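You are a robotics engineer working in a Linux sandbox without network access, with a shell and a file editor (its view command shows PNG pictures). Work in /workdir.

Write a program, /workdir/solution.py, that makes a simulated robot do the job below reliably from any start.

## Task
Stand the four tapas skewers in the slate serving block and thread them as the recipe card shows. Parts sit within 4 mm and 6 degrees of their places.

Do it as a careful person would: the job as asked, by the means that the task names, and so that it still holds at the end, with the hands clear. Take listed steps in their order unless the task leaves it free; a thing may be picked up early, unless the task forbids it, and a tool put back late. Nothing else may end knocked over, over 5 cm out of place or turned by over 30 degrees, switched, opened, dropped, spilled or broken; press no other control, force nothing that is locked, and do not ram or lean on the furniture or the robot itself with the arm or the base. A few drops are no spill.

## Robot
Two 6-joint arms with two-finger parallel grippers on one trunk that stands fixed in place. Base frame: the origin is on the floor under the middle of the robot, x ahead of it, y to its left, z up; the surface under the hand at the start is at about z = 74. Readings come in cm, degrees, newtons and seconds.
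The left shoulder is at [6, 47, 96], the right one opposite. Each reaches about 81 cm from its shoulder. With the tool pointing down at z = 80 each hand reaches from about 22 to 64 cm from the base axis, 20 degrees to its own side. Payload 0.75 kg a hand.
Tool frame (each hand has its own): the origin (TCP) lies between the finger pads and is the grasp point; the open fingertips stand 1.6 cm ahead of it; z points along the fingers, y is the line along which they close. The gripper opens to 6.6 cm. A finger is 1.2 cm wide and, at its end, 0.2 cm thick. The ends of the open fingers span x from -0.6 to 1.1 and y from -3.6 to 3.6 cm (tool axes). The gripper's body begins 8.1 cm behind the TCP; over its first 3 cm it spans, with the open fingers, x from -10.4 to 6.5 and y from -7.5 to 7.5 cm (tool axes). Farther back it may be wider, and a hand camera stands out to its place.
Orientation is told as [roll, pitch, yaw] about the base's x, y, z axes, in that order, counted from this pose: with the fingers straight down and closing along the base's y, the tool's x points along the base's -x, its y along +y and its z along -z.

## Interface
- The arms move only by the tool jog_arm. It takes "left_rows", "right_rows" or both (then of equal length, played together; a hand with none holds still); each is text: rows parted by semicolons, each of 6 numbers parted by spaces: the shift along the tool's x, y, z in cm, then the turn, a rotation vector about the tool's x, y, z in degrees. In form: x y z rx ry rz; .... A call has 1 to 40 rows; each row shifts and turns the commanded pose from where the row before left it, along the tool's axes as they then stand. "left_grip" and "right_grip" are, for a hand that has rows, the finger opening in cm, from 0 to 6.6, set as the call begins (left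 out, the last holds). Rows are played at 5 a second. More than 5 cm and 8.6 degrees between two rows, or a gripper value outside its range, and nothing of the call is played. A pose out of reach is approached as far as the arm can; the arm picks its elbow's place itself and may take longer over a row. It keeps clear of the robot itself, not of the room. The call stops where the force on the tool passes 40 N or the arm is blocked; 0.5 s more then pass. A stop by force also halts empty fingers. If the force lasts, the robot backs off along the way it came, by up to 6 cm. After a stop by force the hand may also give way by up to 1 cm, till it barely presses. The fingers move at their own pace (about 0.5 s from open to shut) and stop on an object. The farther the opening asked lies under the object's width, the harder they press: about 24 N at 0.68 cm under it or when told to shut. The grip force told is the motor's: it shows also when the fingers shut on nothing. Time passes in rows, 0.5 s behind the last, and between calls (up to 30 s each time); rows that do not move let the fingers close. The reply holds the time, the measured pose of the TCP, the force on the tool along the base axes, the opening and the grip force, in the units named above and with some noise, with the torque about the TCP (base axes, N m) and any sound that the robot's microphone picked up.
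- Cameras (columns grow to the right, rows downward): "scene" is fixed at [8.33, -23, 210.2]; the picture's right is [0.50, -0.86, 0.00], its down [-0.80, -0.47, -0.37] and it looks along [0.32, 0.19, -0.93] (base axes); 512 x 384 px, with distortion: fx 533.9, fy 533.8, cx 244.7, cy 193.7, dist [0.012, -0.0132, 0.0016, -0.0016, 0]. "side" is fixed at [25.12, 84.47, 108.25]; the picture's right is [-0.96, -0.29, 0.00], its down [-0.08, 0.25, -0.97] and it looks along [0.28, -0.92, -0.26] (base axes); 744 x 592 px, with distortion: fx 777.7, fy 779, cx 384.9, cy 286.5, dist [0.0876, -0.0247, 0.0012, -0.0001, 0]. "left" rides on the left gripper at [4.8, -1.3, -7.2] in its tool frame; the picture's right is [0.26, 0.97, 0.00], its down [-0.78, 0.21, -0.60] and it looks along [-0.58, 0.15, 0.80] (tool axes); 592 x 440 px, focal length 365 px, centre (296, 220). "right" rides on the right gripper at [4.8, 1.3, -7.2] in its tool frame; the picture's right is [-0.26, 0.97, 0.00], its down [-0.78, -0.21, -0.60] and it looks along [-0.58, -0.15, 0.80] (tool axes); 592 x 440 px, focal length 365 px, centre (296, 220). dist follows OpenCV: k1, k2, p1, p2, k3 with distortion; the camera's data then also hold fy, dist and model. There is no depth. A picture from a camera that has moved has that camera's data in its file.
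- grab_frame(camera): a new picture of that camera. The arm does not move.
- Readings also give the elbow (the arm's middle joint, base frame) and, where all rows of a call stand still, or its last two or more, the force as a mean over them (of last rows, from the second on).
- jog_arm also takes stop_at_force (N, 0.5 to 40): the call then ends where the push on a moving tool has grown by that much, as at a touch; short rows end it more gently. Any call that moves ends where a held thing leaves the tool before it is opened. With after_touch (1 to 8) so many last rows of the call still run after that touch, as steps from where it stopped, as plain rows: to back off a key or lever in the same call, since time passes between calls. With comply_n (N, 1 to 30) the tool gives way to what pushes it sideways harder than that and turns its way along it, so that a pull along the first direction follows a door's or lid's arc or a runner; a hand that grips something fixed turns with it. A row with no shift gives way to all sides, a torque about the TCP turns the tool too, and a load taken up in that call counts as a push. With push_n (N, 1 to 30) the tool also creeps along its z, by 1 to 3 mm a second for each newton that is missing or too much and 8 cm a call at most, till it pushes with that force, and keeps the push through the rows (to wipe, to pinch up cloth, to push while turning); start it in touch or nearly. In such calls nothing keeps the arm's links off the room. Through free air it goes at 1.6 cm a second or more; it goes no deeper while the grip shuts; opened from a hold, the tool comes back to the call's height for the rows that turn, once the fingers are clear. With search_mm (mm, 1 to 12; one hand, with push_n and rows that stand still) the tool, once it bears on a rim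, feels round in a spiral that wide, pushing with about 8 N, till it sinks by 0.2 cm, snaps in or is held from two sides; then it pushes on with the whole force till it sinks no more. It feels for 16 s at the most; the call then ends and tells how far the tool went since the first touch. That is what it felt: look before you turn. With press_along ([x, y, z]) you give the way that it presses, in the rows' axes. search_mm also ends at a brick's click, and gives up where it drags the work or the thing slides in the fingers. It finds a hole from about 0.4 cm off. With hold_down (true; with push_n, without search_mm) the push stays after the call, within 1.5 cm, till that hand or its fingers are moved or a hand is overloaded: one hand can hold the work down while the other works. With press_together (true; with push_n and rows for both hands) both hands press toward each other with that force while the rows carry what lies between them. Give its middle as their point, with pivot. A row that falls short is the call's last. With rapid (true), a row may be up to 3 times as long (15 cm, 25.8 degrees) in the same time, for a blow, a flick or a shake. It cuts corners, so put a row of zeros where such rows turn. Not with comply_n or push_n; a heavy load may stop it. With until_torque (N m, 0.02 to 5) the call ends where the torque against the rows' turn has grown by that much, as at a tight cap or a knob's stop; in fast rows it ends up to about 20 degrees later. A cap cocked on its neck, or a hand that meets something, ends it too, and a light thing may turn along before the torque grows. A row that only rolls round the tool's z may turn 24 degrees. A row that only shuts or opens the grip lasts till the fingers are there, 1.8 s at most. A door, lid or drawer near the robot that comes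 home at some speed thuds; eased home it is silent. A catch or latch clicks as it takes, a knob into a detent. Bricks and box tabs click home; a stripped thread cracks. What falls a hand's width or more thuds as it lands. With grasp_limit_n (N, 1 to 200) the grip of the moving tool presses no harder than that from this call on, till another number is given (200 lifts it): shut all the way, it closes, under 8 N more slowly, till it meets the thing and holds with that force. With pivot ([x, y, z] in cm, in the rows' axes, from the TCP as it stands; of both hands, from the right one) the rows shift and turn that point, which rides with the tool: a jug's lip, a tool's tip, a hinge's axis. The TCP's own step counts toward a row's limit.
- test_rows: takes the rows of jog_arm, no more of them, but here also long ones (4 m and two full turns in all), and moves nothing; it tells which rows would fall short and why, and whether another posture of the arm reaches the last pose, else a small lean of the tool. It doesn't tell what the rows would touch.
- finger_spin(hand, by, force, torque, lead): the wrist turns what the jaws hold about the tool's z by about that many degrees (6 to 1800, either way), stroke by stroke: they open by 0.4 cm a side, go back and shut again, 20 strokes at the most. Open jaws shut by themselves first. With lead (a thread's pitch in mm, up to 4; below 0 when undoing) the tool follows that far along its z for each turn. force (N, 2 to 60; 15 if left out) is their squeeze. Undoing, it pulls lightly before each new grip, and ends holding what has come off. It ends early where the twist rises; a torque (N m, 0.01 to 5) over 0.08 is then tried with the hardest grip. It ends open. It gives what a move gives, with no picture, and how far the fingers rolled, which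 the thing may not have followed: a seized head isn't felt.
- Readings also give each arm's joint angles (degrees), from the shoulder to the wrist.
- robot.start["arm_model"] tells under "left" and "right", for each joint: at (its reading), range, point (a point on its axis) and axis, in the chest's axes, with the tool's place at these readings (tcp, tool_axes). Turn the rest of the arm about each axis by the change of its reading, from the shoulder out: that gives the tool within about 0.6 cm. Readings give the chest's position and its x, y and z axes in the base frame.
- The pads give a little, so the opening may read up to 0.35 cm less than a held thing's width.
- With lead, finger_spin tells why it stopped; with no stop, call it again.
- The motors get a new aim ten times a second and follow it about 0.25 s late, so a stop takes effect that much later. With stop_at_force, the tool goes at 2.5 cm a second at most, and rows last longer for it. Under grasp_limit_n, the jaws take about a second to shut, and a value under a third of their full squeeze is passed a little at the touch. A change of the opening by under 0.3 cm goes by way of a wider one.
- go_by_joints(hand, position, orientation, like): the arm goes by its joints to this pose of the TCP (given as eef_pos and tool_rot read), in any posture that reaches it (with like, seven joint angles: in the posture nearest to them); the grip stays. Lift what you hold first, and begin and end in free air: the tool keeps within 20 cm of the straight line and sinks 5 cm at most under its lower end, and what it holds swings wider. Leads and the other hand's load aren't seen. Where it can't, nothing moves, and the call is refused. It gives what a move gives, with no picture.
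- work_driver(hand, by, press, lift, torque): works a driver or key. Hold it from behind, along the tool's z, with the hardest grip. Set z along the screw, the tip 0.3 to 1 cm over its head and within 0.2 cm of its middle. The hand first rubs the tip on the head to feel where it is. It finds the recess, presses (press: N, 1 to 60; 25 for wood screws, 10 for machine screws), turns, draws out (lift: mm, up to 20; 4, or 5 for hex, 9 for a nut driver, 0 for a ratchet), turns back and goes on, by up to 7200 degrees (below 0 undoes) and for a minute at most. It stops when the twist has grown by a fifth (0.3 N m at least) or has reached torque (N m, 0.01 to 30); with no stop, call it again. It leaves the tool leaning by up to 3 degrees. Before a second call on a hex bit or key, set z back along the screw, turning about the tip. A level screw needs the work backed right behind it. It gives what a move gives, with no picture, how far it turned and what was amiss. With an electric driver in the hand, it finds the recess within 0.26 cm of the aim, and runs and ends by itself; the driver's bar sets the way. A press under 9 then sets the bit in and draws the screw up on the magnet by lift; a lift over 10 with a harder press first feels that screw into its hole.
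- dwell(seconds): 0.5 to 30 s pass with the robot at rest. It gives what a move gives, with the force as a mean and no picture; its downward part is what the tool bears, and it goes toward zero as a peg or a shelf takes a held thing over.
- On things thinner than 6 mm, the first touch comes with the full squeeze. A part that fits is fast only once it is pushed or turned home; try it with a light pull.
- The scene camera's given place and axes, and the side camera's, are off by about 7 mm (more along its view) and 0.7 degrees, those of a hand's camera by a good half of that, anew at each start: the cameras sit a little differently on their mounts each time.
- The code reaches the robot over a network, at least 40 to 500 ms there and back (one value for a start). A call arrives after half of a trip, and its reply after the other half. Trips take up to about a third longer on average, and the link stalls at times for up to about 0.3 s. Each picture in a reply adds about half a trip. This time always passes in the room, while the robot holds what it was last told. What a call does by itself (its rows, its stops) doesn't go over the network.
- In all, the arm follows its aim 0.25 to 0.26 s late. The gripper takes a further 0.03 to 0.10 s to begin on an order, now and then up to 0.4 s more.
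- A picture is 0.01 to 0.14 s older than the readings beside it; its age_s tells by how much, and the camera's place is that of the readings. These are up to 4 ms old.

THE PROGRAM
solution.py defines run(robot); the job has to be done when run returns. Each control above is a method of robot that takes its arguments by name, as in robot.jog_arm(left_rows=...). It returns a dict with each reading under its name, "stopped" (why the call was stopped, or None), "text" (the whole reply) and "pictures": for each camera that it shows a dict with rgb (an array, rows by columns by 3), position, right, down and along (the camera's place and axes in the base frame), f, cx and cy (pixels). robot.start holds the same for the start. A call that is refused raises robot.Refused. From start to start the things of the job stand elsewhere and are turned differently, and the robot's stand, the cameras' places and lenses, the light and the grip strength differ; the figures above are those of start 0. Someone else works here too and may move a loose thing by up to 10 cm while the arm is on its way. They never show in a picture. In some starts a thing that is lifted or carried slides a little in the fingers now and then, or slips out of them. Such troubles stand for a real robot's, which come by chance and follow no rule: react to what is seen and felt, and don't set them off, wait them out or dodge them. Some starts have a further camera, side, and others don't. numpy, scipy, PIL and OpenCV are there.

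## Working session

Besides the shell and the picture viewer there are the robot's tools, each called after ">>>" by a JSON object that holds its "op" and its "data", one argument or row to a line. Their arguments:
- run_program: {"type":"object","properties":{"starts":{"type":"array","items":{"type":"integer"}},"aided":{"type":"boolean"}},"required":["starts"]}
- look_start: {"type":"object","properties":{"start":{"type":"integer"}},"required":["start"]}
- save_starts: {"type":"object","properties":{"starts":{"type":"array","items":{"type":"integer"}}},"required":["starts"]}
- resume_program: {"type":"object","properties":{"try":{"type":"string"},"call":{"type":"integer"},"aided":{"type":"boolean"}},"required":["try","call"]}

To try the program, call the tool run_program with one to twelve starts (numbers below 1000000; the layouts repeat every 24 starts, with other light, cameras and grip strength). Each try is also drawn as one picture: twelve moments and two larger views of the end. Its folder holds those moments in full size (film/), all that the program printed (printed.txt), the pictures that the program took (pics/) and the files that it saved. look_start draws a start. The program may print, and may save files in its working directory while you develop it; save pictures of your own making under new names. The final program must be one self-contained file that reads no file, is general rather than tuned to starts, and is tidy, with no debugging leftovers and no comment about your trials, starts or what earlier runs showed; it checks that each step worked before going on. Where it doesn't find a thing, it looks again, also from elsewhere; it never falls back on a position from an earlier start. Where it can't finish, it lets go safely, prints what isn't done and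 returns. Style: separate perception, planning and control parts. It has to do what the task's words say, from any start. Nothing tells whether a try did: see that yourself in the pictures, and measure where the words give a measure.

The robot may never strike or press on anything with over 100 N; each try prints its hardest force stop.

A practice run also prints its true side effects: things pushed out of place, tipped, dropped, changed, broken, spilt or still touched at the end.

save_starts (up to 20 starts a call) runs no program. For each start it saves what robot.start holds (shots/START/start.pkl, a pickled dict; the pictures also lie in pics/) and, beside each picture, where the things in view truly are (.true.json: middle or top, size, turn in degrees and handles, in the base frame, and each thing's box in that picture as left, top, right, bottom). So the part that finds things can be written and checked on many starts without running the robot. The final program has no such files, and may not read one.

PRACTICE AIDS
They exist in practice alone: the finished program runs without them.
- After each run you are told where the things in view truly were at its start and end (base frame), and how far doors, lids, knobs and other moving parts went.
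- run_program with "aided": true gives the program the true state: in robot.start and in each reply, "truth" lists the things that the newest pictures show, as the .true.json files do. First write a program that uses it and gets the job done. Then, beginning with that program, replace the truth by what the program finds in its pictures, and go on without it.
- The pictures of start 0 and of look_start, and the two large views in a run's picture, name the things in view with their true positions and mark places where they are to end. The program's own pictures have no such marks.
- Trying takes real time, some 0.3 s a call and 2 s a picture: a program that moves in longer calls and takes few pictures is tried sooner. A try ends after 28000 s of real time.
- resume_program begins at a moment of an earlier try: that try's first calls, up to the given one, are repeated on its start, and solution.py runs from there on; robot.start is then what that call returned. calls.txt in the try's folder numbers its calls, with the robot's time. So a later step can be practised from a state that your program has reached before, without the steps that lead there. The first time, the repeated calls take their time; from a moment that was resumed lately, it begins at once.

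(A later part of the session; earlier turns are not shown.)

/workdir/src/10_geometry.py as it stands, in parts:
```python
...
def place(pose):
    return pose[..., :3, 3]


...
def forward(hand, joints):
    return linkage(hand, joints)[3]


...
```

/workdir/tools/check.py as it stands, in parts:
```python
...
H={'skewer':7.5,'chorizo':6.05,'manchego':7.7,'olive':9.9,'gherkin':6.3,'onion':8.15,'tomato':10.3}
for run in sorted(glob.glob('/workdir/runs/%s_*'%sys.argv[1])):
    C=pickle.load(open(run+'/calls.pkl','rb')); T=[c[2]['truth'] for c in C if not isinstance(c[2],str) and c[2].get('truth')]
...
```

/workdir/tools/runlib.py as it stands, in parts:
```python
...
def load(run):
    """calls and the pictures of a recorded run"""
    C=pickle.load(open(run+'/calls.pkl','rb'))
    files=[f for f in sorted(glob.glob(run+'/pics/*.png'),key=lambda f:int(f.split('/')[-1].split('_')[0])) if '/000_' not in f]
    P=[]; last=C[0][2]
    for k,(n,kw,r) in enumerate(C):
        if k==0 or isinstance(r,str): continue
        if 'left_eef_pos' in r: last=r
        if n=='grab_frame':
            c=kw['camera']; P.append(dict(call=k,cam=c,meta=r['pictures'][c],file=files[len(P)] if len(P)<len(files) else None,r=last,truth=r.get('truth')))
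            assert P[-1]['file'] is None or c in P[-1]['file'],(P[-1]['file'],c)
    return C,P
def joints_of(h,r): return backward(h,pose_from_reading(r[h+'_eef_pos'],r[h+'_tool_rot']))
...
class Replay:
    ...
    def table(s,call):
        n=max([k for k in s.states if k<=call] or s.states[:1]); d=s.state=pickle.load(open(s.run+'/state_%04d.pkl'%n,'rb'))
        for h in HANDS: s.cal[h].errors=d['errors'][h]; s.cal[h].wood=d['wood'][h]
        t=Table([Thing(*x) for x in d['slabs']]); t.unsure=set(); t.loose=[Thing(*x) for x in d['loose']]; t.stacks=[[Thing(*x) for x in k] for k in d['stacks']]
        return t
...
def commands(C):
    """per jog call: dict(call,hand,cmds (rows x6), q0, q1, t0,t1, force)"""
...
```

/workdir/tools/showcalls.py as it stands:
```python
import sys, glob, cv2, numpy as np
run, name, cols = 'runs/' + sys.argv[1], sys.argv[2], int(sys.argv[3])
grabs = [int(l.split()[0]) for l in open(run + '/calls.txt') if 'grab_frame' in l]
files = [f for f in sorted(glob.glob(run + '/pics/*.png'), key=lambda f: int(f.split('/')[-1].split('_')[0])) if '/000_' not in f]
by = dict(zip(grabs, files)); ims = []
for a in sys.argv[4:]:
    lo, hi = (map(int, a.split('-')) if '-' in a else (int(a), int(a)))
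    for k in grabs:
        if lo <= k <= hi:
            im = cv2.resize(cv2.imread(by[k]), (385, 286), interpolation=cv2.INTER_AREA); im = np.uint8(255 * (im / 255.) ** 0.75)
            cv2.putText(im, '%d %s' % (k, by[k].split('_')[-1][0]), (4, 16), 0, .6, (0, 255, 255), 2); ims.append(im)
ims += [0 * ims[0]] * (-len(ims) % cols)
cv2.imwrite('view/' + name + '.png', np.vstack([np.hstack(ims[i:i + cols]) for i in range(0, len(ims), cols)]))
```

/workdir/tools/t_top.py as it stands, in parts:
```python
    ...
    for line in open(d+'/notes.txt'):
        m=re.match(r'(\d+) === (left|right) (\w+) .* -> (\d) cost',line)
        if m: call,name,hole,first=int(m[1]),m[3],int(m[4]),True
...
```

```bash
cd /workdir && cat > tools/_t.py <<'EOF'
from runlib import *
R=Replay('031_start70023'); t=R.table(584)
for c in commands(R.C):
    if 585<=c['call']<=635 or 676<=c['call']<=696:
        tool=R.cal['left'].tool(c['q1'])
        print(c['call'],len(c['cmds']),np.round(place(tool),2),'F',c['force'],'q',np.round(np.degrees(c['q1']),1),'cmd-q',np.round(np.degrees(c['cmds'][-1]-c['q1']),2),c['w'],c['stopped'] and 'STOP')
EOF
./py tools/_t.py; python3 tools/showcalls.py 031_start70023 a70023 4 596-696
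```

```text
585 22 [ 24.84  52.05 103.72] F [1.3, 0.5, 0.3] q [ 17.  -31.8  33.8  -5.1  88.2  14. ] cmd-q [-0.02 -0.23 -0.42 -0.23  0.31  0.14] 3.08 None
586 21 [21.25  0.3  83.57] F [-1.8, 3.5, 0.7] q [-70.3  30.8  -0.1  -4.3  52.1  25.3] cmd-q [-0.97  0.08 -0.49  0.02 -1.44  0.83] 3.79 None
588 11 [27.38  2.77 83.27] F [3.1, -3.1, -1.4] q [-57.9  27.7   8.5 -23.   40.   53.4] cmd-q [-0.8  -1.03 -0.4  -0.89 -0.64  1.39] 3.79 None
590 8 [26.16  1.57 78.76] F [-2.5, 3.5, 0.2] q [-59.7  34.1   7.5 -25.8  35.6  55.3] cmd-q [-1.04  0.44 -1.55 -0.55  0.29  0.88] 3.79 None
592 6 [25.94  0.5  76.42] F [-1.5, 3.3, 1.5] q [-60.4  38.5   4.5 -26.9  34.9  55.8] cmd-q [-1.2   0.41 -1.55 -0.01 -0.3   0.74] 3.79 None
594 4 [25.98  0.43 76.06] F [-0.8, 4.4, 1.6] q [-60.4  39.1   4.1 -26.8  34.8  55.6] cmd-q [-1.25  0.37 -1.52  0.47 -0.43 -0.07] 3.79 None
595 7 [26.04  0.35 76.04] F [-1.8, 3.5, 1.8] q [-60.6  39.2   4.  -26.   34.4  55.1] cmd-q [-1.07  0.33 -1.46 -0.26 -0.06  0.43] 2.07 None
596 7 [25.98  0.44 79.47] F [-0.7, 1.1, -3.4] q [-60.6  35.1   3.4 -23.3  39.6  51.6] cmd-q [-1.03 -1.37 -1.08 -0.31 -0.44  0.65] 2.07 None
598 16 [52.47  6.24 91.32] F [-5.0, 4.0, 0.3] q [-39.5  40.3 -29.5  -5.6  54.9  -7.4] cmd-q [-1.14  0.51 -2.06 -0.28  0.14  0.55] 2.07 None
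600 9 [56.21 16.42 91.43] F [4.7, -3.7, -1.1] q [-29.2  30.6 -10.6  -7.8  39.8   9.9] cmd-q [-1.17 -0.87 -1.22 -0.45 -0.56  0.7 ] 2.07 None
602 12 [57.13 10.57 91.16] F [-6.7, 4.9, -0.9] q [-34.   48.2 -45.4  -4.5  68.7   1.3] cmd-q [-1.36  0.89 -2.7   0.17  0.4   0.08] 2.07 None
604 4 [57.44 10.69 90.98] F [8.0, -6.2, 0.0] q [-34.   47.3 -42.9  -3.6  65.6   1. ] cmd-q [-1.52 -1.49 -1.03  0.41 -0.54 -0.27] 2.07 None
605 4 [57.52 11.13 90.33] F [1.4, -1.0, 1.1] q [-33.7  47.3 -41.9  -3.5  65.1   0.8] cmd-q [-1.19  0.91 -2.5  -0.17  0.5   0.41] 2.07 None
606 4 [57.05 10.63 89.75] F [5.7, -4.4, -0.3] q [-34.2  47.3 -40.8  -3.8  64.1   1.1] cmd-q [-1.29 -0.49 -2.72  0.08  0.66  0.06] 2.07 None
607 4 [57.02 10.64 90.39] F [5.1, -3.4, -1.1] q [-34.2  46.6 -40.7  -3.8  64.2   1.1] cmd-q [-1.19 -1.17 -1.79  0.11 -0.04  0.08] 2.07 None
608 3 [57.16 10.55 90.45] F [3.9, -3.1, 1.3] q [-34.2  46.6 -40.5  -3.8  63.5   1.1] cmd-q [-1.19 -0.36 -1.93  0.12 -0.03  0.03] 2.07 None
609 3 [57.16 10.55 90.46] F [4.3, -2.1, 0.8] q [-34.2  46.6 -40.5  -3.8  63.6   1.1] cmd-q [-1.19 -0.44 -1.57  0.12 -0.24  0.03] 2.07 None
610 3 [57.16 10.55 90.47] F [2.3, -0.8, -0.3] q [-34.2  46.6 -40.5  -3.8  63.6   1.1] cmd-q [-1.19 -0.44 -1.56  0.12 -0.45  0.03] 2.07 None
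611 3 [57.32 10.43 90.54] F [5.0, -4.3, -0.1] q [-34.2  46.5 -40.3  -3.8  62.8   1.2] cmd-q [-1.19 -0.37 -1.74  0.14  0.14 -0.03] 2.07 None
612 3 [56.96 10.69 90.11] F [4.7, -3.9, 0.0] q [-34.2  46.6 -40.1  -3.8  63.8   1.1] cmd-q [-1.19 -0.55 -1.67  0.12  0.36  0.04] 2.07 None
613 3 [57.07 10.62 90.22] F [3.1, -1.3, 0.5] q [-34.2  46.5 -39.9  -3.8  63.2   0.9] cmd-q [-1.2  -0.43 -1.94  0.13 -0.13  0.28] 2.07 None
614 5 [57.23 11.04 89.62] F [-0.9, 0.8, 7.4] q [-33.8  46.6 -39.1  -3.8  62.6   1.1] cmd-q [-1.26  1.64 -2.28  0.12  0.73  0.06] 2.07 None
615 5 [57.27 10.92 91.04] F [-6.9, 5.5, -1.2] q [-34.1  47.7 -44.1  -3.   67.7   0.4] cmd-q [-1.41  0.97 -3.11  0.1   0.86  0.03] 2.07 None
616 9 [53.52  5.35 92.66] F [5.0, -4.8, -0.1] q [-41.5  42.  -34.6   2.4  56.6 -18.2] cmd-q [-1.29 -0.9  -1.89  0.35  0.1  -0.03] 2.07 None
618 13 [59.34 15.24 90.93] F [0.6, -1.5, 2.1] q [-27.8  48.4 -45.7  -9.3  71.2  22.8] cmd-q [-1.24  0.71 -1.89 -0.02  0.09  0.09] 2.07 None
620 9 [57.03 10.68 90.8 ] F [6.2, -5.4, -0.3] q [-34.3  48.  -44.3  -3.4  68.    0.7] cmd-q [-1.28 -1.1  -1.98  0.34  0.3  -0.19] 2.07 None
622 4 [57.08 10.79 90.74] F [4.9, -3.5, -0.4] q [-34.3  47.7 -43.7  -2.9  67.4   0.6] cmd-q [-1.25 -1.42 -1.42  0.02 -0.45  0.33] 2.07 None
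623 3 [57.29 11.1  90.47] F [-1.7, 1.4, 0.6] q [-33.9  48.  -43.6  -3.   67.4   0.6] cmd-q [-1.2   0.53 -1.56  0.02  0.03  0.02] 2.07 None
624 4 [57.27 10.52 90.51] F [2.6, -2.0, 0.5] q [-34.4  47.8 -43.2  -3.   66.    0.3] cmd-q [-1.27 -0.35 -2.2   0.1  -0.03  0.3 ] 2.07 None
625 3 [57.08 10.68 89.83] F [7.1, -5.6, 0.5] q [-34.4  47.7 -41.9  -2.8  65.2   0.3] cmd-q [-1.19 -0.36 -2.91 -0.19  0.82  0.35] 2.07 None
626 4 [56.99 10.73 90.29] F [5.7, -3.9, -0.9] q [-34.4  47.  -41.3  -2.8  65.1   0.3] cmd-q [-1.26 -0.93 -2.28 -0.2   0.12  0.36] 2.07 None
627 3 [57.08 10.64 90.38] F [1.3, -2.0, -0.8] q [-34.4  46.9 -41.1  -2.9  64.5   0.4] cmd-q [-1.27 -0.32 -2.   -0.08 -0.3   0.27] 2.07 None
628 3 [57.28 10.52 90.43] F [5.7, -4.0, 0.6] q [-34.4  46.8 -40.8  -2.8  63.5   0.3] cmd-q [-1.25 -0.38 -1.94 -0.11  0.06  0.32] 2.07 None
629 3 [57.07 10.57 90.23] F [3.0, -2.3, -0.1] q [-34.4  46.9 -40.9  -3.   64.1   0.3] cmd-q [-1.23 -0.57 -1.46  0.06  0.2   0.39] 2.07 None
630 3 [57.17 10.59 90.29] F [3.2, -4.0, 0.0] q [-34.4  46.8 -40.7  -2.8  63.8   0.3] cmd-q [-1.2  -0.47 -1.76 -0.11 -0.05  0.33] 2.07 None
631 3 [57.17 10.59 90.3 ] F [3.0, -2.5, -0.4] q [-34.4  46.7 -40.6  -2.8  63.6   0.3] cmd-q [-1.25 -0.37 -1.78 -0.11 -0.11  0.32] 2.07 None
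632 6 [57.33 10.82 89.62] F [-5.7, 4.6, 6.2] q [-34.2  47.3 -40.5  -2.8  63.3   0.3] cmd-q [-1.11  1.27 -1.6  -0.12  0.34  0.36] 2.07 None
633 5 [57.17 10.72 91.16] F [-6.7, 4.7, -0.7] q [-34.2  48.4 -45.8  -3.4  69.2   1.3] cmd-q [-1.38  0.84 -2.65  0.04  0.25  0.15] 2.07 None
634 10 [51.13  7.95 91.56] F [4.7, -4.5, -1.1] q [-44.9  36.1 -21.2  17.1  53.1 -15.7] cmd-q [-1.28 -1.37 -0.8   0.59 -0.35 -0.18] 2.07 None
676 4 [57.54 10.82 90.98] F [3.5, -3.1, -1.8] q [-34.   51.3 -51.3  -3.2  73.5   1.3] cmd-q [-1.33 -1.41 -1.27 -0.27 -0.41  0.26] 2.07 None
677 4 [57.55 11.13 90.39] F [1.2, -1.2, 2.3] q [-33.7  51.2 -50.   -3.3  72.7   1.4] cmd-q [-1.12  1.09 -2.86  0.06  0.88  0.08] 2.07 None
678 4 [57.41 11.07 90.37] F [2.4, -1.1, 1.0] q [-33.8  51.2 -50.2  -3.4  73.1   1.4] cmd-q [-1.51 -0.55 -1.45  0.14 -0.46  0.06] 2.07 None
679 4 [57.49 10.95 90.28] F [1.0, 0.7, -0.2] q [-33.9  51.1 -49.7  -3.3  72.2   1.3] cmd-q [-1.4  -0.44 -2.02  0.03 -0.25  0.12] 2.07 None
680 3 [57.56 10.84 90.32] F [4.5, -3.4, 0.5] q [-33.9  51.1 -49.6  -3.3  71.7   1.4] cmd-q [-1.39 -0.43 -1.67  0.05 -0.04  0.03] 2.07 None
681 3 [57.14 11.13 89.87] F [0.1, -0.5, -0.9] q [-33.9  51.1 -49.   -3.2  72.7   1.3] cmd-q [-1.37 -0.46 -2.06  0.02  0.33  0.1 ] 2.07 None
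682 4 [57.46 10.86 90.5 ] F [5.8, -5.0, -0.6] q [-34.   50.6 -48.9  -3.2  71.5   1.3] cmd-q [-1.35 -1.15 -1.92  0.   -0.14  0.17] 2.07 None
683 3 [57.46 10.83 90.28] F [0.6, -1.4, -1.2] q [-33.9  50.6 -48.5  -3.4  71.    1.3] cmd-q [-1.36 -0.47 -2.01  0.12  0.22  0.09] 2.07 None
684 3 [57.33 10.82 90.12] F [2.2, -1.0, -0.7] q [-34.1  50.5 -48.2  -3.1  71.    1.1] cmd-q [-1.17 -0.44 -1.81 -0.14  0.2   0.33] 2.07 None
685 3 [57.35 10.78 90.41] F [7.2, -5.5, 0.0] q [-34.1  50.1 -47.9  -3.2  70.7   1.2] cmd-q [-1.27 -1.12 -1.88 -0.02  0.15  0.25] 2.07 None
686 6 [57.28 11.18 88.67] F [-3.5, 2.0, 0.4] q [-33.8  51.5 -47.5  -3.2  70.6   1.1] cmd-q [-1.12  0.58 -1.94 -0.03  0.3   0.3 ] 2.07 None
688 7 [57.28 10.85 86.92] F [-6.5, 3.9, 0.6] q [-34.1  53.3 -47.7  -3.2  69.5   1.4] cmd-q [-1.24  0.45 -2.17 -0.03 -0.23  0.24] 2.07 None
689 7 [57.21 10.8  85.01] F [0.8, -0.4, 2.7] q [-34.1  53.9 -45.2  -3.4  66.3   1.5] cmd-q [-1.24  0.58 -1.67  0.16 -0.08 -0.13] 2.07 None
690 6 [57.3  11.03 83.35] F [-0.5, 1.1, 4.2] q [-34.   54.9 -44.   -2.8  64.4   1.3] cmd-q [-1.27  0.53 -1.26 -0.   -0.54 -0.17] 2.07 None
691 4 [57.31 10.92 83.22] F [1.1, 0.0, 1.2] q [-34.   55.1 -43.9  -3.   64.    1.3] cmd-q [-1.26  0.42 -1.34  0.2  -0.15 -0.17] 3.05 None
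692 12 [57.35 10.82 90.98] F [-6.2, 4.1, -1.5] q [-34.   53.  -54.8  -3.3  76.9   1.4] cmd-q [-1.27  0.35 -2.1   0.03  0.04  0.21] 3.05 None
693 8 [56.47 11.73 91.13] F [8.9, -4.3, -0.2] q [-30.4  47.2 -43.5 -14.6  70.9  10.1] cmd-q [-1.2  -1.69 -0.68 -0.29 -0.7   0.28] 3.05 None
695 9 [54.77  7.86 91.96] F [4.0, -2.0, -1.6] q [-37.3  45.9 -42.3  -4.2  66.6 -10.9] cmd-q [-1.31 -1.77 -1.25  0.19 -0.34  0.08] 3.05 None
```

View /workdir/view/a70023.png

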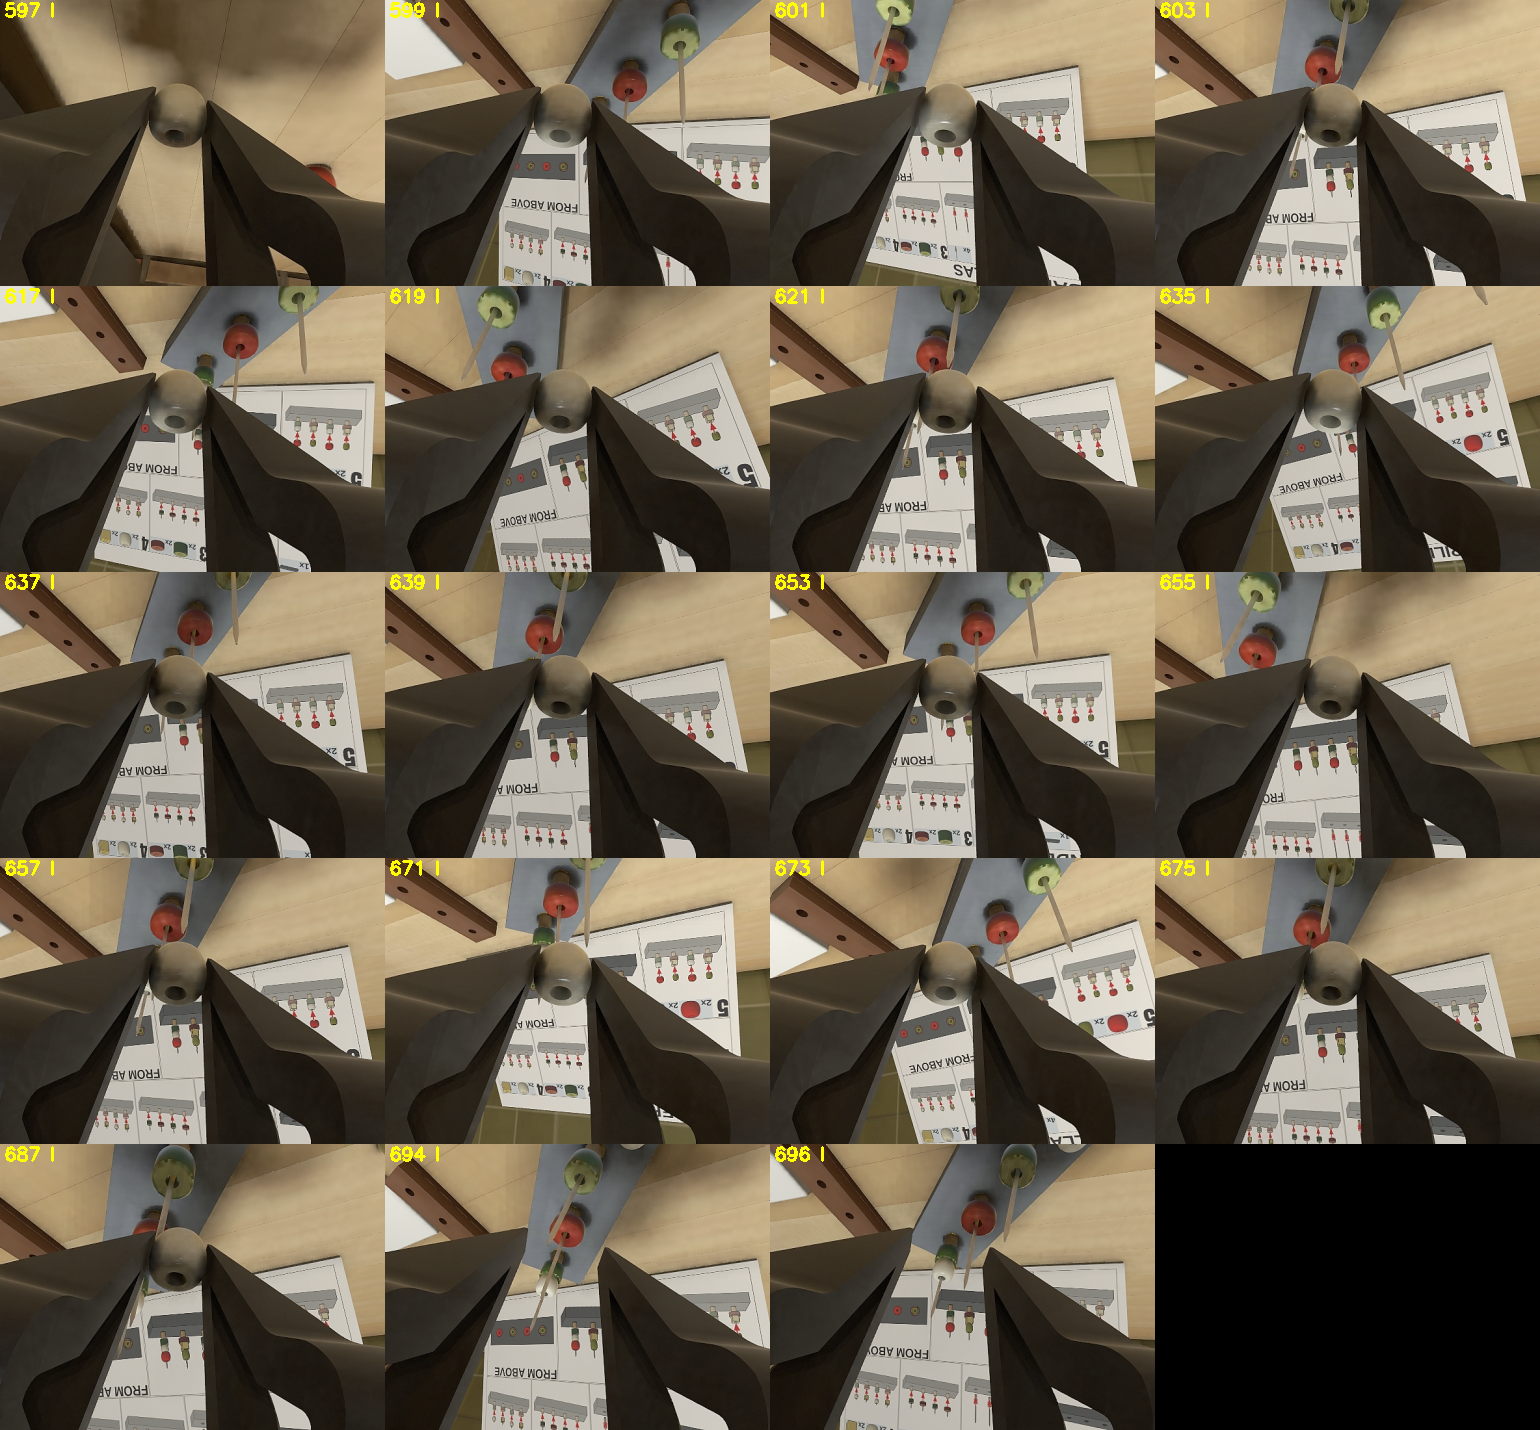

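```bash
cd /workdir && cat > tools/_t.py <<'EOF'
from runlib import *
R=Replay('031_start70023'); t=R.table(584)
for c in commands(R.C):
    if c['hand']=='left' and (340<=c['call']<=586 or 696<c['call']<720):
        print(c['call'],len(c['cmds']),'q',np.round(np.degrees(c['q1']),1),'cmd-q',np.round(np.degrees(c['cmds'][-1]-c['q1']),2),c['w'],c['stopped'] and 'STOP') if c['call']%3==0 or len(c['cmds'])>12 else 0
print([(k,c[1]['hand']) for k,c in enumerate(R.C) if c[0]=='go_by_joints'])
EOF
./py tools/_t.py
```

```text
341 31 q [-38.1  46.3  -4.4 -56.5  79.1 131.9] cmd-q [-0.29 -0.72 -0.22 -0.72 -0.06  0.15] 3.99 None
345 7 q [-46.9  62.1 -34.7 -49.   89.  124.6] cmd-q [-0.15 -0.86  0.92 -0.9  -0.65  0.29] 3.99 None
351 7 q [-48.8  57.9 -28.1 -50.1  85.9 123.6] cmd-q [-0.16 -2.45  0.3  -0.2   0.26 -0.14] 2.3 None
353 31 q [-42.6  46.7 -33.8   8.3  30.6 -16.2] cmd-q [-0.12 -2.76 -0.23  0.88 -0.68 -1.07] 2.3 None
357 8 q [-34.3  60.3 -56.4 -12.2  36.5  11.7] cmd-q [-0.03 -0.77 -0.7   0.45 -0.2  -0.47] 2.3 None
360 4 q [-34.1  56.5 -45.3 -17.7  24.6  16.5] cmd-q [-0.17 -0.54 -0.3   0.49  0.2  -0.55] 2.3 None
363 6 q [-34.2  60.1 -45.3 -18.3  22.8  18.2] cmd-q [-0.24 -1.2   1.12  0.53 -1.16 -0.72] 2.3 None
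366 9 q [-34.3  56.4 -47.2 -15.2  27.9  14.2] cmd-q [-0.05 -2.84 -0.06 -0.02 -0.32 -0.08] 3.29 None
369 22 q [-13.5 -30.8  33.2  -4.   88.2 -14.4] cmd-q [-0.33 -1.08  0.13  0.25  0.58 -0.73] 3.29 None
391 21 q [-68.   32.   -1.6  -5.   48.9  32.7] cmd-q [-0.26 -0.59 -0.88 -0.05 -0.06 -0.04] 3.99 None
393 11 q [-58.   30.6   4.1 -26.   45.7  65.7] cmd-q [-0.38 -1.84 -0.28  0.09 -0.12 -0.72] 3.99 None
399 3 q [-60.3  41.1  -0.1 -28.1  38.9  66. ] cmd-q [-0.26 -0.4  -0.14 -0.12 -0.12 -0.2 ] 3.99 None
403 20 q [-42.5  41.9 -33.2   5.1  54.8 -19.1] cmd-q [-0.07 -0.85 -0.09  0.34 -0.21 -0.47] 2.29 None
405 12 q [-23.7  48.5 -47.7 -17.6  73.5  15.6] cmd-q [-0.09 -1.24  1.38 -0.39 -0.75  0.08] 2.29 None
411 3 q [-32.9  48.1 -44.4  -8.8  66.8  12.7] cmd-q [-0.14 -1.95  0.49  0.05 -0.41 -0.19] 2.29 None
417 7 q [-33.   51.9 -37.7  -8.7  56.6  13.3] cmd-q [-0.3  -1.03  1.13  0.06 -0.85 -0.58] 2.29 None
420 14 q [-33.1  47.9 -44.7  -8.3  66.9  11.7] cmd-q [-0.08 -2.39 -1.01  0.3   0.51 -0.37] 3.3 None
423 31 q [ -67.8   42.8   -9.5   29.2   82.6 -124.8] cmd-q [-0.1  -0.24 -0.26  0.3   0.33 -0.35] 4.61 None
429 6 q [ -57.8   53.6  -20.8   27.1   78.9 -131.4] cmd-q [ 0.03 -0.39 -0.17  0.06  0.45 -0.02] 4.61 None
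432 7 q [ -57.6   54.1  -21.5   27.2   79.4 -131.4] cmd-q [ 0.03 -0.76 -0.2   0.07  0.12 -0.36] 2.87 None
435 26 q [-39.4  44.2 -32.   -4.9  39.7 -12.3] cmd-q [ 0.02 -2.71 -0.27 -0.12 -0.31 -0.19] 2.87 None
441 5 q [-36.3  50.4 -44.    1.8  47.6  -9. ] cmd-q [-0.19 -2.66  0.26  0.41 -0.26 -0.39] 2.87 None
444 3 q [-36.4  50.7 -44.6   1.8  48.3  -9.1] cmd-q [-0.03 -1.66  0.48  0.35 -0.79 -0.46] 2.87 None
447 3 q [-36.3  50.6 -45.7   2.   49.1  -8.9] cmd-q [-0.08 -1.58  1.01  0.12 -0.73 -0.54] 2.87 None
450 7 q [-36.3  53.1 -41.8   2.2  43.7  -9.7] cmd-q [ 0.06 -1.62  0.92 -0.2  -0.75 -0.1 ] 2.87 None
453 4 q [-36.   55.7 -38.9   2.5  38.6 -10.1] cmd-q [-0.1  -0.84  0.07  0.09 -0.02 -0.15] 3.84 None
454 13 q [-36.2  51.9 -47.3   1.1  50.6  -8.8] cmd-q [-0.19 -3.32  0.98  0.19 -0.94 -0.25] 3.84 None
457 17 q [-41.7  26.3   7.2  -3.6  69.2  -4.7] cmd-q [-0.24 -0.28  0.1  -0.31  0.02 -0.23] 4.56 None
459 10 q [-34.8  13.5  30.4  -4.4  42.1   4.1] cmd-q [-0.18 -1.58  0.36 -0.09 -0.12 -0.38] 4.56 None
465 4 q [-35.2  25.2  31.   -4.4  30.8   4.2] cmd-q [-0.27 -0.49 -0.34 -0.09  0.01 -0.42] 4.56 None
469 13 q [-25.5  28.7 -11.7 -21.1  56.8 -30.3] cmd-q [-0.01 -0.83 -0.54 -0.1   0.16 -0.32] 2.92 None
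471 12 q [-25.5  48.3 -50.9 -18.5  87.9 -44.6] cmd-q [ 0.11 -0.98  0.05 -0.27 -0.06 -0.13] 2.92 None
477 6 q [-35.1  48.5 -43.3   0.6  83.4 -50.9] cmd-q [-0.04 -0.81 -0.04 -0.03 -0.07 -0.42] 2.92 None
480 7 q [-35.   49.1 -38.2   0.3  76.7 -51.5] cmd-q [-0.06 -0.61  0.24 -0.17 -0.11 -0.44] 2.92 None
483 7 q [-35.   51.6 -34.7   0.3  70.9 -52.1] cmd-q [-0.15 -0.66  0.25  0.26 -0.14 -0.19] 2.92 None
485 15 q [-35.1  47.3 -44.6   0.4  85.2 -51.3] cmd-q [-0.1  -2.51 -0.62 -0.31  0.37  0.01] 3.95 None
486 8 q [-32.8  38.5 -29.3  -7.7  68.4 -45.5] cmd-q [-0.03 -2.44  0.42 -0.13 -0.39 -0.18] 3.95 None
488 19 q [-13.6 -31.   33.3  -3.7  89.1 -15. ] cmd-q [-0.17 -0.59 -0.36  0.07  0.66 -0.19] 3.95 None
530 37 q [-66.4  37.6 -45.2   9.9  66.9 138.6] cmd-q [-0.22 -0.53 -0.97  0.17 -0.14  0.16] 6.58 None
532 32 q [-13.9 -30.6  32.4  -3.7  89.5 -15.1] cmd-q [ 0.03 -0.71 -0.23 -0.19  0.57 -0.09] 6.58 None
586 21 q [-70.3  30.8  -0.1  -4.3  52.1  25.3] cmd-q [-0.97  0.08 -0.49  0.02 -1.44  0.83] 3.79 None
699 4 q [-37.3  45.8 -47.2  -4.   71.4 -11. ] cmd-q [-1.11 -0.39 -2.4   0.05  0.52  0.18] 4.06 None
701 15 q [-35.5  35.7 -36.7  14.4 109.1  42.8] cmd-q [ 0.11 -1.75 -0.58  0.2   0.67  0.23] 6.62 None
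703 26 q [-21.3  31.6 -19.1 -43.4  76.5 -30.7] cmd-q [-0.05 -2.21  0.41 -0.44 -0.54 -0.29] 6.62 None
705 23 q [ -32.2   30.2  -24.4  -25.1   48.4 -130. ] cmd-q [-0.27 -1.88 -0.71  0.06 -0.7  -0.12] 6.62 None
707 20 q [ -8.9  42.  -13.7  16.1  58.3 -79.4] cmd-q [-0.13 -0.56  0.    0.51  0.1  -0.21] 3.69 None
711 8 q [ -15.2   39.9    2.4   43.5   50.6 -108.8] cmd-q [ 0.09 -0.15 -1.2   0.06  0.11  0.1 ] 3.69 None
717 7 q [ -13.2   40.1   -0.    42.4   51.  -106.2] cmd-q [ 0.03 -1.99  0.06 -0.14  0.16  0.44] 2.0 None
719 28 q [-39.8  39.8 -22.5 -11.2  33.    3.3] cmd-q [-0.12 -0.61 -0.07  0.05 -0.06 -0.31] 2.0 None
[(1, 'left'), (2, 'left'), (3, 'right'), (4, 'right'), (103, 'left'), (225, 'right'), (524, 'right'), (700, 'left'), (754, 'left'), (863, 'left'), (1013, 'left'), (1053, 'left')]
```

```bash
cd /workdir && cat > tools/_t.py <<'EOF'
from runlib import *
import re, collections
R=Replay('031_start70023')
print(R.C[586][2].keys()); print(R.C[586][2].get('text')); print(R.C[588][2].get('text')); 
EOF
./py tools/_t.py; cat dev/record.py
```

```text
dict_keys(['stopped', 'text', 'clock', 'left_eef_pos', 'left_tool_rot', 'left_force', 'left_wrist_torque', 'left_grip_width', 'left_grip_force', 'left_joint angles', 'left_elbow', 'left hand out of reach, approached as far as the arm can', 'right_eef_pos', 'right_tool_rot', 'right_force', 'right_wrist_torque', 'right_grip_width', 'right_grip_force', 'right_joint angles', 'right_elbow', "left joints allow a turn about the tool's z of", 'chest position', 'chest axes', 'pictures'])
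clock: 1401.0
left_eef_pos: [21.37, 0.66, 83.62]
left_tool_rot: [-0.3, -8.0, -93.1]
left_force: [-1.8, 3.5, 0.7]
left_wrist_torque: [0.1, 0.04, 0.01]
left_grip_width: 3.79
left_grip_force: 0.0
left_joint angles: [70.3, 30.9, 0.0, 89.8, 4.3, 52.2, -25.4]
left_elbow: [13.17, 27.6, 118.57]
left hand out of reach, approached as far as the arm can: row 18 (row 18: the arm would meet the robot's body; short by 0.8 cm and 1.0 degrees)
right_eef_pos: [24.76, -43.12, 103.61]
right_tool_rot: [-5.0, -0.9, 3.1]
right_force: [1.4, 1.3, 0.8]
right_wrist_torque: [0.04, -0.04, 0.04]
right_grip_width: 3.08
right_grip_force: 0.2
right_joint angles: [17.0, -31.9, 0.0, 124.0, -5.1, 88.3, 14.0]
right_elbow: [-4.01, -50.08, 124.33]
left joints allow a turn about the tool's z of: [150.0, -200.0]
chest position: [0.02, 0.0, 96.01]
chest axes: [[1.0, 0.0, 0.0], [0.0, 1.0, 0.0], [0.0, 0.0, 1.0]]
clock: 1404.7
left_eef_pos: [27.66, 2.96, 83.49]
left_tool_rot: [-2.2, -21.5, -95.0]
left_force: [3.1, -3.1, -1.4]
left_mean force: [2.64, -4.19, -1.52]
left_wrist_torque: [0.07, 0.1, -0.05]
left_grip_width: 3.79
left_grip_force: 0.1
left_joint angles: [57.9, 27.7, 0.0, 98.5, 22.9, 39.9, -53.4]
left_elbow: [16.27, 30.59, 119.69]
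right_eef_pos: [24.73, -43.14, 103.6]
right_tool_rot: [-5.0, -0.9, 3.1]
right_force: [1.2, 0.4, 0.2]
right_mean force: [1.3, 0.73, 0.23]
right_wrist_torque: [0.02, -0.05, 0.0]
right_grip_width: 3.08
right_grip_force: 0.1
right_joint angles: [17.0, -31.9, 0.0, 124.0, -5.1, 88.3, 14.0]
right_elbow: [-4.01, -50.08, 124.33]
left joints allow a turn about the tool's z of: [120.0, -230.0]
chest position: [0.02, 0.0, 96.01]
chest axes: [[1.0, 0.0, 0.0], [0.0, 1.0, 0.0], [0.0, 0.0, 1.0]]


# ---- development only
import pickle, time
class Recorder:
    def __init__(s, robot):
        s.robot = robot; s.Refused = robot.Refused; s.start = robot.start; s.calls = []; s.notes = []; s.truth = robot.start.get('truth')
        s.calls.append(('start', {}, s.clean(robot.start)))
    def clean(s, r):
        d = {k: v for k, v in r.items() if k != 'pictures'}
        d['pictures'] = {c: {a: b for a, b in p.items() if a != 'rgb'} for c, p in r.get('pictures', {}).items()}
        return d
    def __getattr__(s, name):
        def call(**kw):
            try: r = getattr(s.robot, name)(**kw)
            except s.Refused as e:
                s.calls.append((name, kw, str(e))); raise
            s.calls.append((name, kw, s.clean(r))); s.last = r
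            if r.get('truth'): s.truth = r['truth']
            if len(s.calls) % 50 == 0: s.save()
            return r
        return call
    def note(s, *a):
        with open('notes.txt', 'a') as f: print(len(s.calls) - 1, *a, file=f)
    def save(s): pickle.dump(s.calls, open('calls.pkl', 'wb'))
np.set_printoptions(precision=2, suppress=True, linewidth=220)
SHORT={'slate serving block':'block','tapas skewer':'skewer','chorizo slice':'chorizo','manchego cube':'manchego','green olive':'olive','gherkin chunk':'gherkin','pearl onion':'onion','cherry tomato':'tomato'}
def truethings(T):
    out=[]
    for t in T:
        if t['name'] not in SHORT: continue
        n=SHORT[t['name']]; c=np.array(t['centre'],float)
        if n=='block': c[2]-=1.7
        if n=='skewer': c[2]-=3.1
        th=Thing(n,frame(c,about(2,np.radians(t['yaw'])))); th.tilt=t['tilt']; out.append(th)
    return out
```

```bash
cd /workdir && cat > tools/t_short.py <<'EOF'
from runlib import *
import re, collections, sys
keys=collections.Counter()
for run in sorted(sum([glob.glob('runs/%s_*'%r) for r in sys.argv[1:]],[])):
    if not os.path.exists(run+'/calls.pkl'): continue
    C=pickle.load(open(run+'/calls.pkl','rb'))
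    cm={c['call']:c for c in commands(C)}
    for k,(n,kw,r) in enumerate(C):
        if isinstance(r,str): print(run,k,'REFUSED',r); continue
        for key in r:
            keys[re.sub('left|right','H',key)]+=1
            if 'reach' in key:
                h=key.split()[0]; c=cm.get(k)
                print(run[5:],k,n,h,len(c['cmds']) if c else '',r[key][:170],r[h+'_eef_pos'],np.round(np.degrees(joints_of(h,r))))
print(keys)
EOF
./py tools/t_short.py 021 022 027 029 030 031 | cut -c1-300
```

```text
022_start87 532 jog_arm right 6 row 4 (row 4: the arm would meet the robot's body; short by 0.3 cm and 0.0 degrees) [25.24, 0.03, 76.55] [ 66.  39.   1.   7.  37. -43.]
022_start91 399 jog_arm right 22 row 19 (row 19: the arm would meet the robot's body; short by 0.7 cm and 1.0 degrees) [20.24, 1.69, 83.44] [76. 30.  2. -7. 43. -4.]
027_start50304 338 jog_arm right 3 row 1 (row 1: the arm is stretched; short by 0.7 cm and 0.0 degrees) [60.33, 2.17, 96.61] [ 45.  63. -73. -11.  54.  17.]
030_start60002 131 jog_arm right 10 row 8 (row 8: joint 2 at its end (1 is at the shoulder); short by 0.3 cm and 1.0 degrees) [49.72, 10.3, 80.28] [ 51.  70. -61.  11.  44. -16.]
031_start70009 192 jog_arm right 6 row 4 (row 4: joint 2 at its end (1 is at the shoulder); short by 0.4 cm and 1.0 degrees) [66.81, -5.5, 84.03] [ 33.  68. -62.   7.  41.  -7.]
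031_start70023 214 jog_arm right 6 row 1 (row 1: the arm would meet the robot's body; short by 0.5 cm and 0.0 degrees) [25.9, -12.15, 78.02] [ 69.  53. -18. -18.  96. -23.]
031_start70023 283 jog_arm right 6 row 2 (row 2: the arm would meet the robot's body; short by 0.5 cm and 0.0 degrees) [26.27, -12.44, 78.25] [ 70.  52. -17. -20.  96. -21.]
031_start70023 586 jog_arm left 21 row 18 (row 18: the arm would meet the robot's body; short by 0.8 cm and 1.0 degrees) [21.37, 0.66, 83.62] [-70.  31.  -0.  -4.  52.  25.]
Counter({'H_eef_pos': 57924, 'H_tool_rot': 57924, 'H_force': 57924, 'H_wrist_torque': 57924, 'H_grip_width': 57924, 'H_grip_force': 57924, 'H_joint angles': 57924, 'H_elbow': 57924, 'H_mean force': 56370, 'stopped': 42962, 'text': 42962, 'pictures': 42962, 'clock': 28962, 'chest position': 28962, 'c
```

```bash
cd /workdir && cat > tools/_t.py <<'EOF'
from runlib import *
for run,k in (('022_start87',532),('022_start91',399),('027_start50304',338),('030_start60002',131),('031_start70009',192),('031_start70023',214),('031_start70023',283),('031_start70023',586)):
    C=pickle.load(open('runs/'+run+'/calls.pkl','rb')); cm=commands(C); h=[c for c in cm if c['call']==k][0]['hand']
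    print(run,k,[v for kk,v in C[k][2].items() if 'reach' in kk])
    for c in cm:
        if c['hand']==h and k-4<=c['call']<=k+7:
            print('  ',c['call'],len(c['cmds']),'dt %.1f'%(c['t1']-c['t0']),'pos',np.round(place(forward(h,c['q1'])),1),'cmd-pos',np.round(place(forward(h,c['cmds'][-1]))-place(forward(h,c['q1'])),1),'cmd-q',np.round(np.degrees(c['cmds'][-1]-c['q1']),1))
            if c['call']==k: print('      rows',np.round(place(forward(h,c['cmds']))[-6:],1).tolist())
EOF
./py tools/_t.py
```

```text
022_start87 532 ["row 4 (row 4: the arm would meet the robot's body; short by 0.3 cm and 0.0 degrees)"]
   528 7 dt 2.2 pos [ 63.8 -29.6  78.9] cmd-pos [0.8 0.3 3. ] cmd-q [ 0.2 -2.6 -0.4 -0.3  0.1  0.5]
   530 24 dt 5.8 pos [25.1  0.2 78.4] cmd-pos [0.2 0.2 0.3] cmd-q [-0.  -0.3 -0.2 -0.1 -0.2  0.1]
   532 6 dt 1.8 pos [25.2  0.  76.6] cmd-pos [ 0.1  0.2 -0. ] cmd-q [-0.   0.2 -0.2 -0.1 -0.4  0.1]
      rows [[25.3, 0.3, 78.1], [25.3, 0.3, 77.6], [25.4, 0.3, 77.1], [25.4, 0.2, 76.5], [25.4, 0.2, 76.5], [25.4, 0.2, 76.5]]
   533 7 dt 2.1 pos [25.2 -0.  76.5] cmd-pos [ 0.1  0.3 -1.2] cmd-q [ 0.   1.8 -0.5  0.4 -1.9 -0.3]
   534 4 dt 1.7 pos [25.2 -0.1 76.4] cmd-pos [ 0.1  0.4 -1.1] cmd-q [ 0.1  1.6 -0.5  0.4 -1.8 -0.3]
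   535 5 dt 1.7 pos [25.1 -0.1 79.8] cmd-pos [0.4 1.  0.7] cmd-q [ 0.1 -0.3 -0.6  0.4 -1.9 -0.3]
   536 7 dt 2.1 pos [27.2  0.3 82.2] cmd-pos [0.3 0.9 0.6] cmd-q [ 0.3 -0.3 -0.4 -0.5 -1.9  0.6]
   538 21 dt 5.9 pos [ 25.6 -43.1 104.9] cmd-pos [-0.1  0.  -1.2] cmd-q [ 0.2 -0.5  2.6  0.  -2.5  0.8]
022_start91 399 ["row 19 (row 19: the arm would meet the robot's body; short by 0.7 cm and 1.0 degrees)"]
   399 22 dt 4.9 pos [20.2  1.7 83.4] cmd-pos [-0.4  1.1  0.3] cmd-q [ 0.7  0.5 -1.3  0.  -0.8 -0.1]
      rows [[24.2, -1.2, 87.1], [21.7, 1.3, 85.1], [19.8, 2.8, 83.7], [19.8, 2.8, 83.7], [19.8, 2.8, 83.7], [19.8, 2.8, 83.7]]
   401 11 dt 3.3 pos [26.3 -2.4 82.5] cmd-pos [-0.   0.7  1.3] cmd-q [ 0.2 -1.3 -0.1  0.9 -0.9 -1.2]
   403 8 dt 2.9 pos [25.3 -0.7 78.2] cmd-pos [-0.1  1.1  0.4] cmd-q [ 0.6  0.2 -1.1  0.4 -0.7 -0.8]
   405 6 dt 2.4 pos [25.3 -0.1 76. ] cmd-pos [-0.2  1.2  0.3] cmd-q [ 0.7  0.6 -1.5  0.5 -0.7 -1. ]
027_start50304 338 ['row 1 (row 1: the arm is stretched; short by 0.7 cm and 0.0 degrees)']
   334 3 dt 1.2 pos [60.2  2.2 93.3] cmd-pos [-0.2  0.1  1.4] cmd-q [ 0.2 -2.4  2.7 -0.6 -1.9  0.7]
   335 3 dt 1.2 pos [60.4  2.1 94.5] cmd-pos [-0.1  0.   1.6] cmd-q [ 0.1 -2.6  2.8 -0.3 -1.9  0.3]
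   336 3 dt 1.2 pos [60.4  2.1 95.8] cmd-pos [-0.2  0.2  1.4] cmd-q [ 0.3 -3.4  4.8 -0.5 -3.2  0.8]
   337 3 dt 1.2 pos [60.3  2.2 96.6] cmd-pos [-0.2  0.1  2. ] cmd-q [ 0.2 -2.9  2.7 -0.5 -1.6  0.8]
   338 3 dt 0.8 pos [60.3  2.2 96.6] cmd-pos [-0.1  0.   2.8] cmd-q [ 0.2 -2.3  0.3 -0.5 -0.2  0.7]
      rows [[60.2, 2.2, 99.4], [60.2, 2.2, 99.4], [60.2, 2.2, 99.4]]
   339 3 dt 1.2 pos [60.2  2.  96.2] cmd-pos [-0.1  0.1  3.1] cmd-q [ 0.2 -2.2 -0.3 -0.3 -0.1  0.4]
   340 18 dt 4.2 pos [60.   1.6 86.6] cmd-pos [0.1 0.5 4. ] cmd-q [ 0.2 -1.9 -2.5  0.2  1.4 -0.2]
   342 10 dt 2.8 pos [60.1  2.1 87. ] cmd-pos [0.3 0.2 4.1] cmd-q [ 0.  -3.7  1.2 -0.8 -0.9  0.8]
   343 8 dt 2.1 pos [59.9  1.9 84.6] cmd-pos [0.1 0.1 1.5] cmd-q [ 0.  -1.4  0.5 -0.5 -0.2  0.6]
   344 6 dt 1.8 pos [59.8  1.8 83.1] cmd-pos [0.2 0.1 1.4] cmd-q [ 0.  -1.3  0.4 -0.7 -0.1  1.1]
   345 7 dt 2.0 pos [59.8  1.7 81.2] cmd-pos [0.2 0.3 1.6] cmd-q [ 0.1 -1.6  0.9 -0.6 -1.   0.8]
030_start60002 131 ['row 8 (row 8: joint 2 at its end (1 is at the shoulder); short by 0.3 cm and 1.0 degrees)']
   127 3 dt 1.4 pos [49.8 10.3 82.1] cmd-pos [0.1 0.3 2. ] cmd-q [ 0.  -1.7  0.2  0.4 -0.1 -0.4]
   128 3 dt 1.2 pos [49.6 10.3 82. ] cmd-pos [0.2 0.4 2.1] cmd-q [ 0.1 -1.6 -0.  -0.  -0.2  0.2]
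   129 6 dt 1.8 pos [49.5 10.2 80.6] cmd-pos [ 0.2 -0.   0.5] cmd-q [-0.2 -0.5  0.3  0.6 -0.2 -0.6]
   131 10 dt 2.2 pos [49.7 10.3 80.3] cmd-pos [0.2 0.1 0.3] cmd-q [-0.1  2.8 -6.5 -0.9  4.4  1.2]
      rows [[49.9, 10.4, 81.1], [49.9, 10.4, 80.9], [50.0, 10.4, 80.8], [50.0, 10.4, 80.6], [50.0, 10.4, 80.6], [50.0, 10.4, 80.6]]
   132 5 dt 1.6 pos [49.7 10.2 80. ] cmd-pos [0.5 0.1 0.6] cmd-q [-0.3  2.5 -6.3 -0.7  3.9  1.1]
   133 4 dt 2.0 pos [49.7 10.2 80. ] cmd-pos [0.5 0.1 0.6] cmd-q [-0.3  2.7 -6.8 -0.8  4.3  1.2]
   134 6 dt 1.8 pos [49.3  9.4 80.4] cmd-pos [0.9 0.8 3.4] cmd-q [-0.1  1.5 -8.7 -0.8  4.8  1.1]
   135 8 dt 2.2 pos [48.3  7.8 81. ] cmd-pos [0.8 0.5 2.9] cmd-q [-0.2 -1.  -3.2 -0.5  2.3  0.6]
   137 29 dt 8.2 pos [ 23.8 -43.2 103.2] cmd-pos [0.4 0.3 1. ] cmd-q [ 1.3  1.  -2.5 -0.5  1.8  1.4]
031_start70009 192 ['row 4 (row 4: joint 2 at its end (1 is at the shoulder); short by 0.4 cm and 1.0 degrees)']
   188 3 dt 1.5 pos [66.7 -5.6 84. ] cmd-pos [0.4 0.3 2.4] cmd-q [ 0.  -1.2 -1.5 -0.2  0.8  0.2]
   189 3 dt 1.5 pos [66.7 -5.6 83.9] cmd-pos [0.3 0.5 2.4] cmd-q [ 0.2 -1.1 -1.6 -0.2  0.8  0.2]
   190 7 dt 2.3 pos [66.4 -5.8 82.1] cmd-pos [0.3 0.2 0.9] cmd-q [ 0.   0.1 -1.6 -0.1  0.6 -0. ]
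   192 6 dt 2.3 pos [66.8 -5.5 84. ] cmd-pos [ 0.2  0.  -1.6] cmd-q [ -0.1   6.5 -10.8  -0.6   6.    0.6]
      rows [[67.0, -5.5, 83.5], [67.0, -5.5, 83.2], [67.0, -5.5, 82.8], [67.0, -5.5, 82.5], [67.0, -5.5, 82.5], [67.0, -5.5, 82.5]]
   193 11 dt 3.1 pos [66.6 -5.6 83.1] cmd-pos [ 0.4  0.2 -0.7] cmd-q [ -0.1   6.5 -12.1  -0.2   6.5   0.3]
   194 3 dt 1.5 pos [66.6 -5.6 83.2] cmd-pos [ 0.4  0.2 -0.7] cmd-q [ -0.1   6.4 -12.   -0.2   6.5   0.3]
   195 4 dt 1.7 pos [66.4 -5.7 84.9] cmd-pos [0.5 0.1 0.9] cmd-q [ -0.2   5.  -11.7   0.    6.5   0.1]
   196 8 dt 1.6 pos [64.9 -6.9 81.6] cmd-pos [-1.1 -0.7 16.4] cmd-q [ -0.1 -16.8   3.7  -0.2   7.5   0.5]
031_start70023 214 ["row 1 (row 1: the arm would meet the robot's body; short by 0.5 cm and 0.0 degrees)"]
   210 7 dt 2.2 pos [60.5 -9.5 81.4] cmd-pos [0.7 0.3 3.2] cmd-q [-0.  -2.5 -0.4  0.1  0.   0. ]
   212 33 dt 8.1 pos [ 25.8 -12.3  78.2] cmd-pos [0.4 0.4 0.3] cmd-q [-0.3 -0.1 -1.1 -0.3  0.1  0.3]
   214 6 dt 1.6 pos [ 25.9 -12.1  78. ] cmd-pos [ 0.6 -0.3 -1.6] cmd-q [-0.4  1.5  0.4 -1.  -2.5  1.1]
      rows [[26.0, -12.2, 77.8], [26.2, -12.3, 77.4], [26.3, -12.4, 76.9], [26.5, -12.4, 76.5], [26.5, -12.4, 76.5], [26.5, -12.4, 76.5]]
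   215 10 dt 2.9 pos [ 26.3 -12.4  76.8] cmd-pos [ 0.7 -0.4 -1.5] cmd-q [-0.5  1.5  0.5 -1.4 -2.5  1.2]
   216 4 dt 1.9 pos [ 26.4 -12.5  76.7] cmd-pos [ 0.6 -0.3 -1.4] cmd-q [-0.5  1.3  0.4 -1.1 -2.3  1. ]
   217 5 dt 1.8 pos [ 26.  -11.7  80.1] cmd-pos [ 0.5  0.4 -0.1] cmd-q [-0.  -0.8  0.8 -0.9 -2.7  0.9]
   218 7 dt 2.3 pos [ 27.2 -11.5  82.5] cmd-pos [ 0.5  0.  -0.3] cmd-q [-0.3 -0.8  1.5 -0.6 -2.9  0.6]
   220 9 dt 3.3 pos [ 28.4 -16.1  84.4] cmd-pos [ 0.6 -0.  -0.6] cmd-q [-0.3 -0.6  1.6 -0.9 -3.4 -0. ]
031_start70023 283 ["row 2 (row 2: the arm would meet the robot's body; short by 0.5 cm and 0.0 degrees)"]
   279 7 dt 2.3 pos [64.7 -9.2 81.8] cmd-pos [0.6 0.5 3.2] cmd-q [ 0.2 -2.3 -0.5  0.1 -0.2  0. ]
   281 25 dt 6.4 pos [ 26.3 -12.4  78.9] cmd-pos [0.2 0.4 0.2] cmd-q [-0.   0.1 -0.8 -0.1  0.  -0.1]
   283 6 dt 1.9 pos [ 26.3 -12.4  78.2] cmd-pos [ 0.3  0.  -1.6] cmd-q [-0.3  1.3  0.2 -0.1 -2.6  0.2]
      rows [[26.4, -12.4, 78.4], [26.5, -12.4, 77.8], [26.5, -12.4, 77.3], [26.5, -12.4, 76.7], [26.5, -12.4, 76.7], [26.5, -12.4, 76.7]]
   284 11 dt 3.1 pos [ 26.3 -12.8  76.5] cmd-pos [ 0.3  0.2 -1.4] cmd-q [-0.3  1.2 -0.1 -0.  -2.5  0.4]
   285 4 dt 1.8 pos [ 26.3 -12.7  76.4] cmd-pos [ 0.3  0.1 -1.3] cmd-q [-0.3  1.2 -0.2 -0.1 -2.2  0.4]
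   286 6 dt 2.1 pos [ 26.3 -12.2  80.4] cmd-pos [ 0.4  0.7 -0.1] cmd-q [-0.  -0.7  0.1 -0.1 -2.5  0.5]
   287 8 dt 2.5 pos [ 26.5 -11.4  81.8] cmd-pos [ 0.4  0.3 -0.2] cmd-q [-0.4 -0.9  1.   0.1 -2.8 -0.2]
   289 9 dt 3.2 pos [ 26.3 -15.9  82.5] cmd-pos [ 0.5  0.4 -0.5] cmd-q [-0.4 -0.3  0.7 -0.2 -3.1  0.2]
031_start70023 586 ["row 18 (row 18: the arm would meet the robot's body; short by 0.8 cm and 1.0 degrees)"]
   586 21 dt 5.2 pos [21.4  0.7 83.6] cmd-pos [-0.5 -1.   0.2] cmd-q [-1.   0.1 -0.5  0.  -1.4  0.8]
      rows [[24.7, 3.5, 87.4], [22.5, 1.1, 85.3], [20.9, -0.3, 83.9], [20.9, -0.3, 83.9], [20.9, -0.3, 83.9], [20.9, -0.3, 83.9]]
   588 11 dt 3.7 pos [27.7  3.  83.5] cmd-pos [-0.3 -1.   1.2] cmd-q [-0.8 -1.  -0.4 -0.9 -0.6  1.4]
   590 8 dt 3.1 pos [26.5  1.8 79. ] cmd-pos [-0.5 -1.2  0.4] cmd-q [-1.   0.4 -1.5 -0.6  0.3  0.9]
   592 6 dt 2.7 pos [26.4  0.7 76.7] cmd-pos [-0.5 -1.3  0.4] cmd-q [-1.2  0.4 -1.6 -0.  -0.3  0.7]
```

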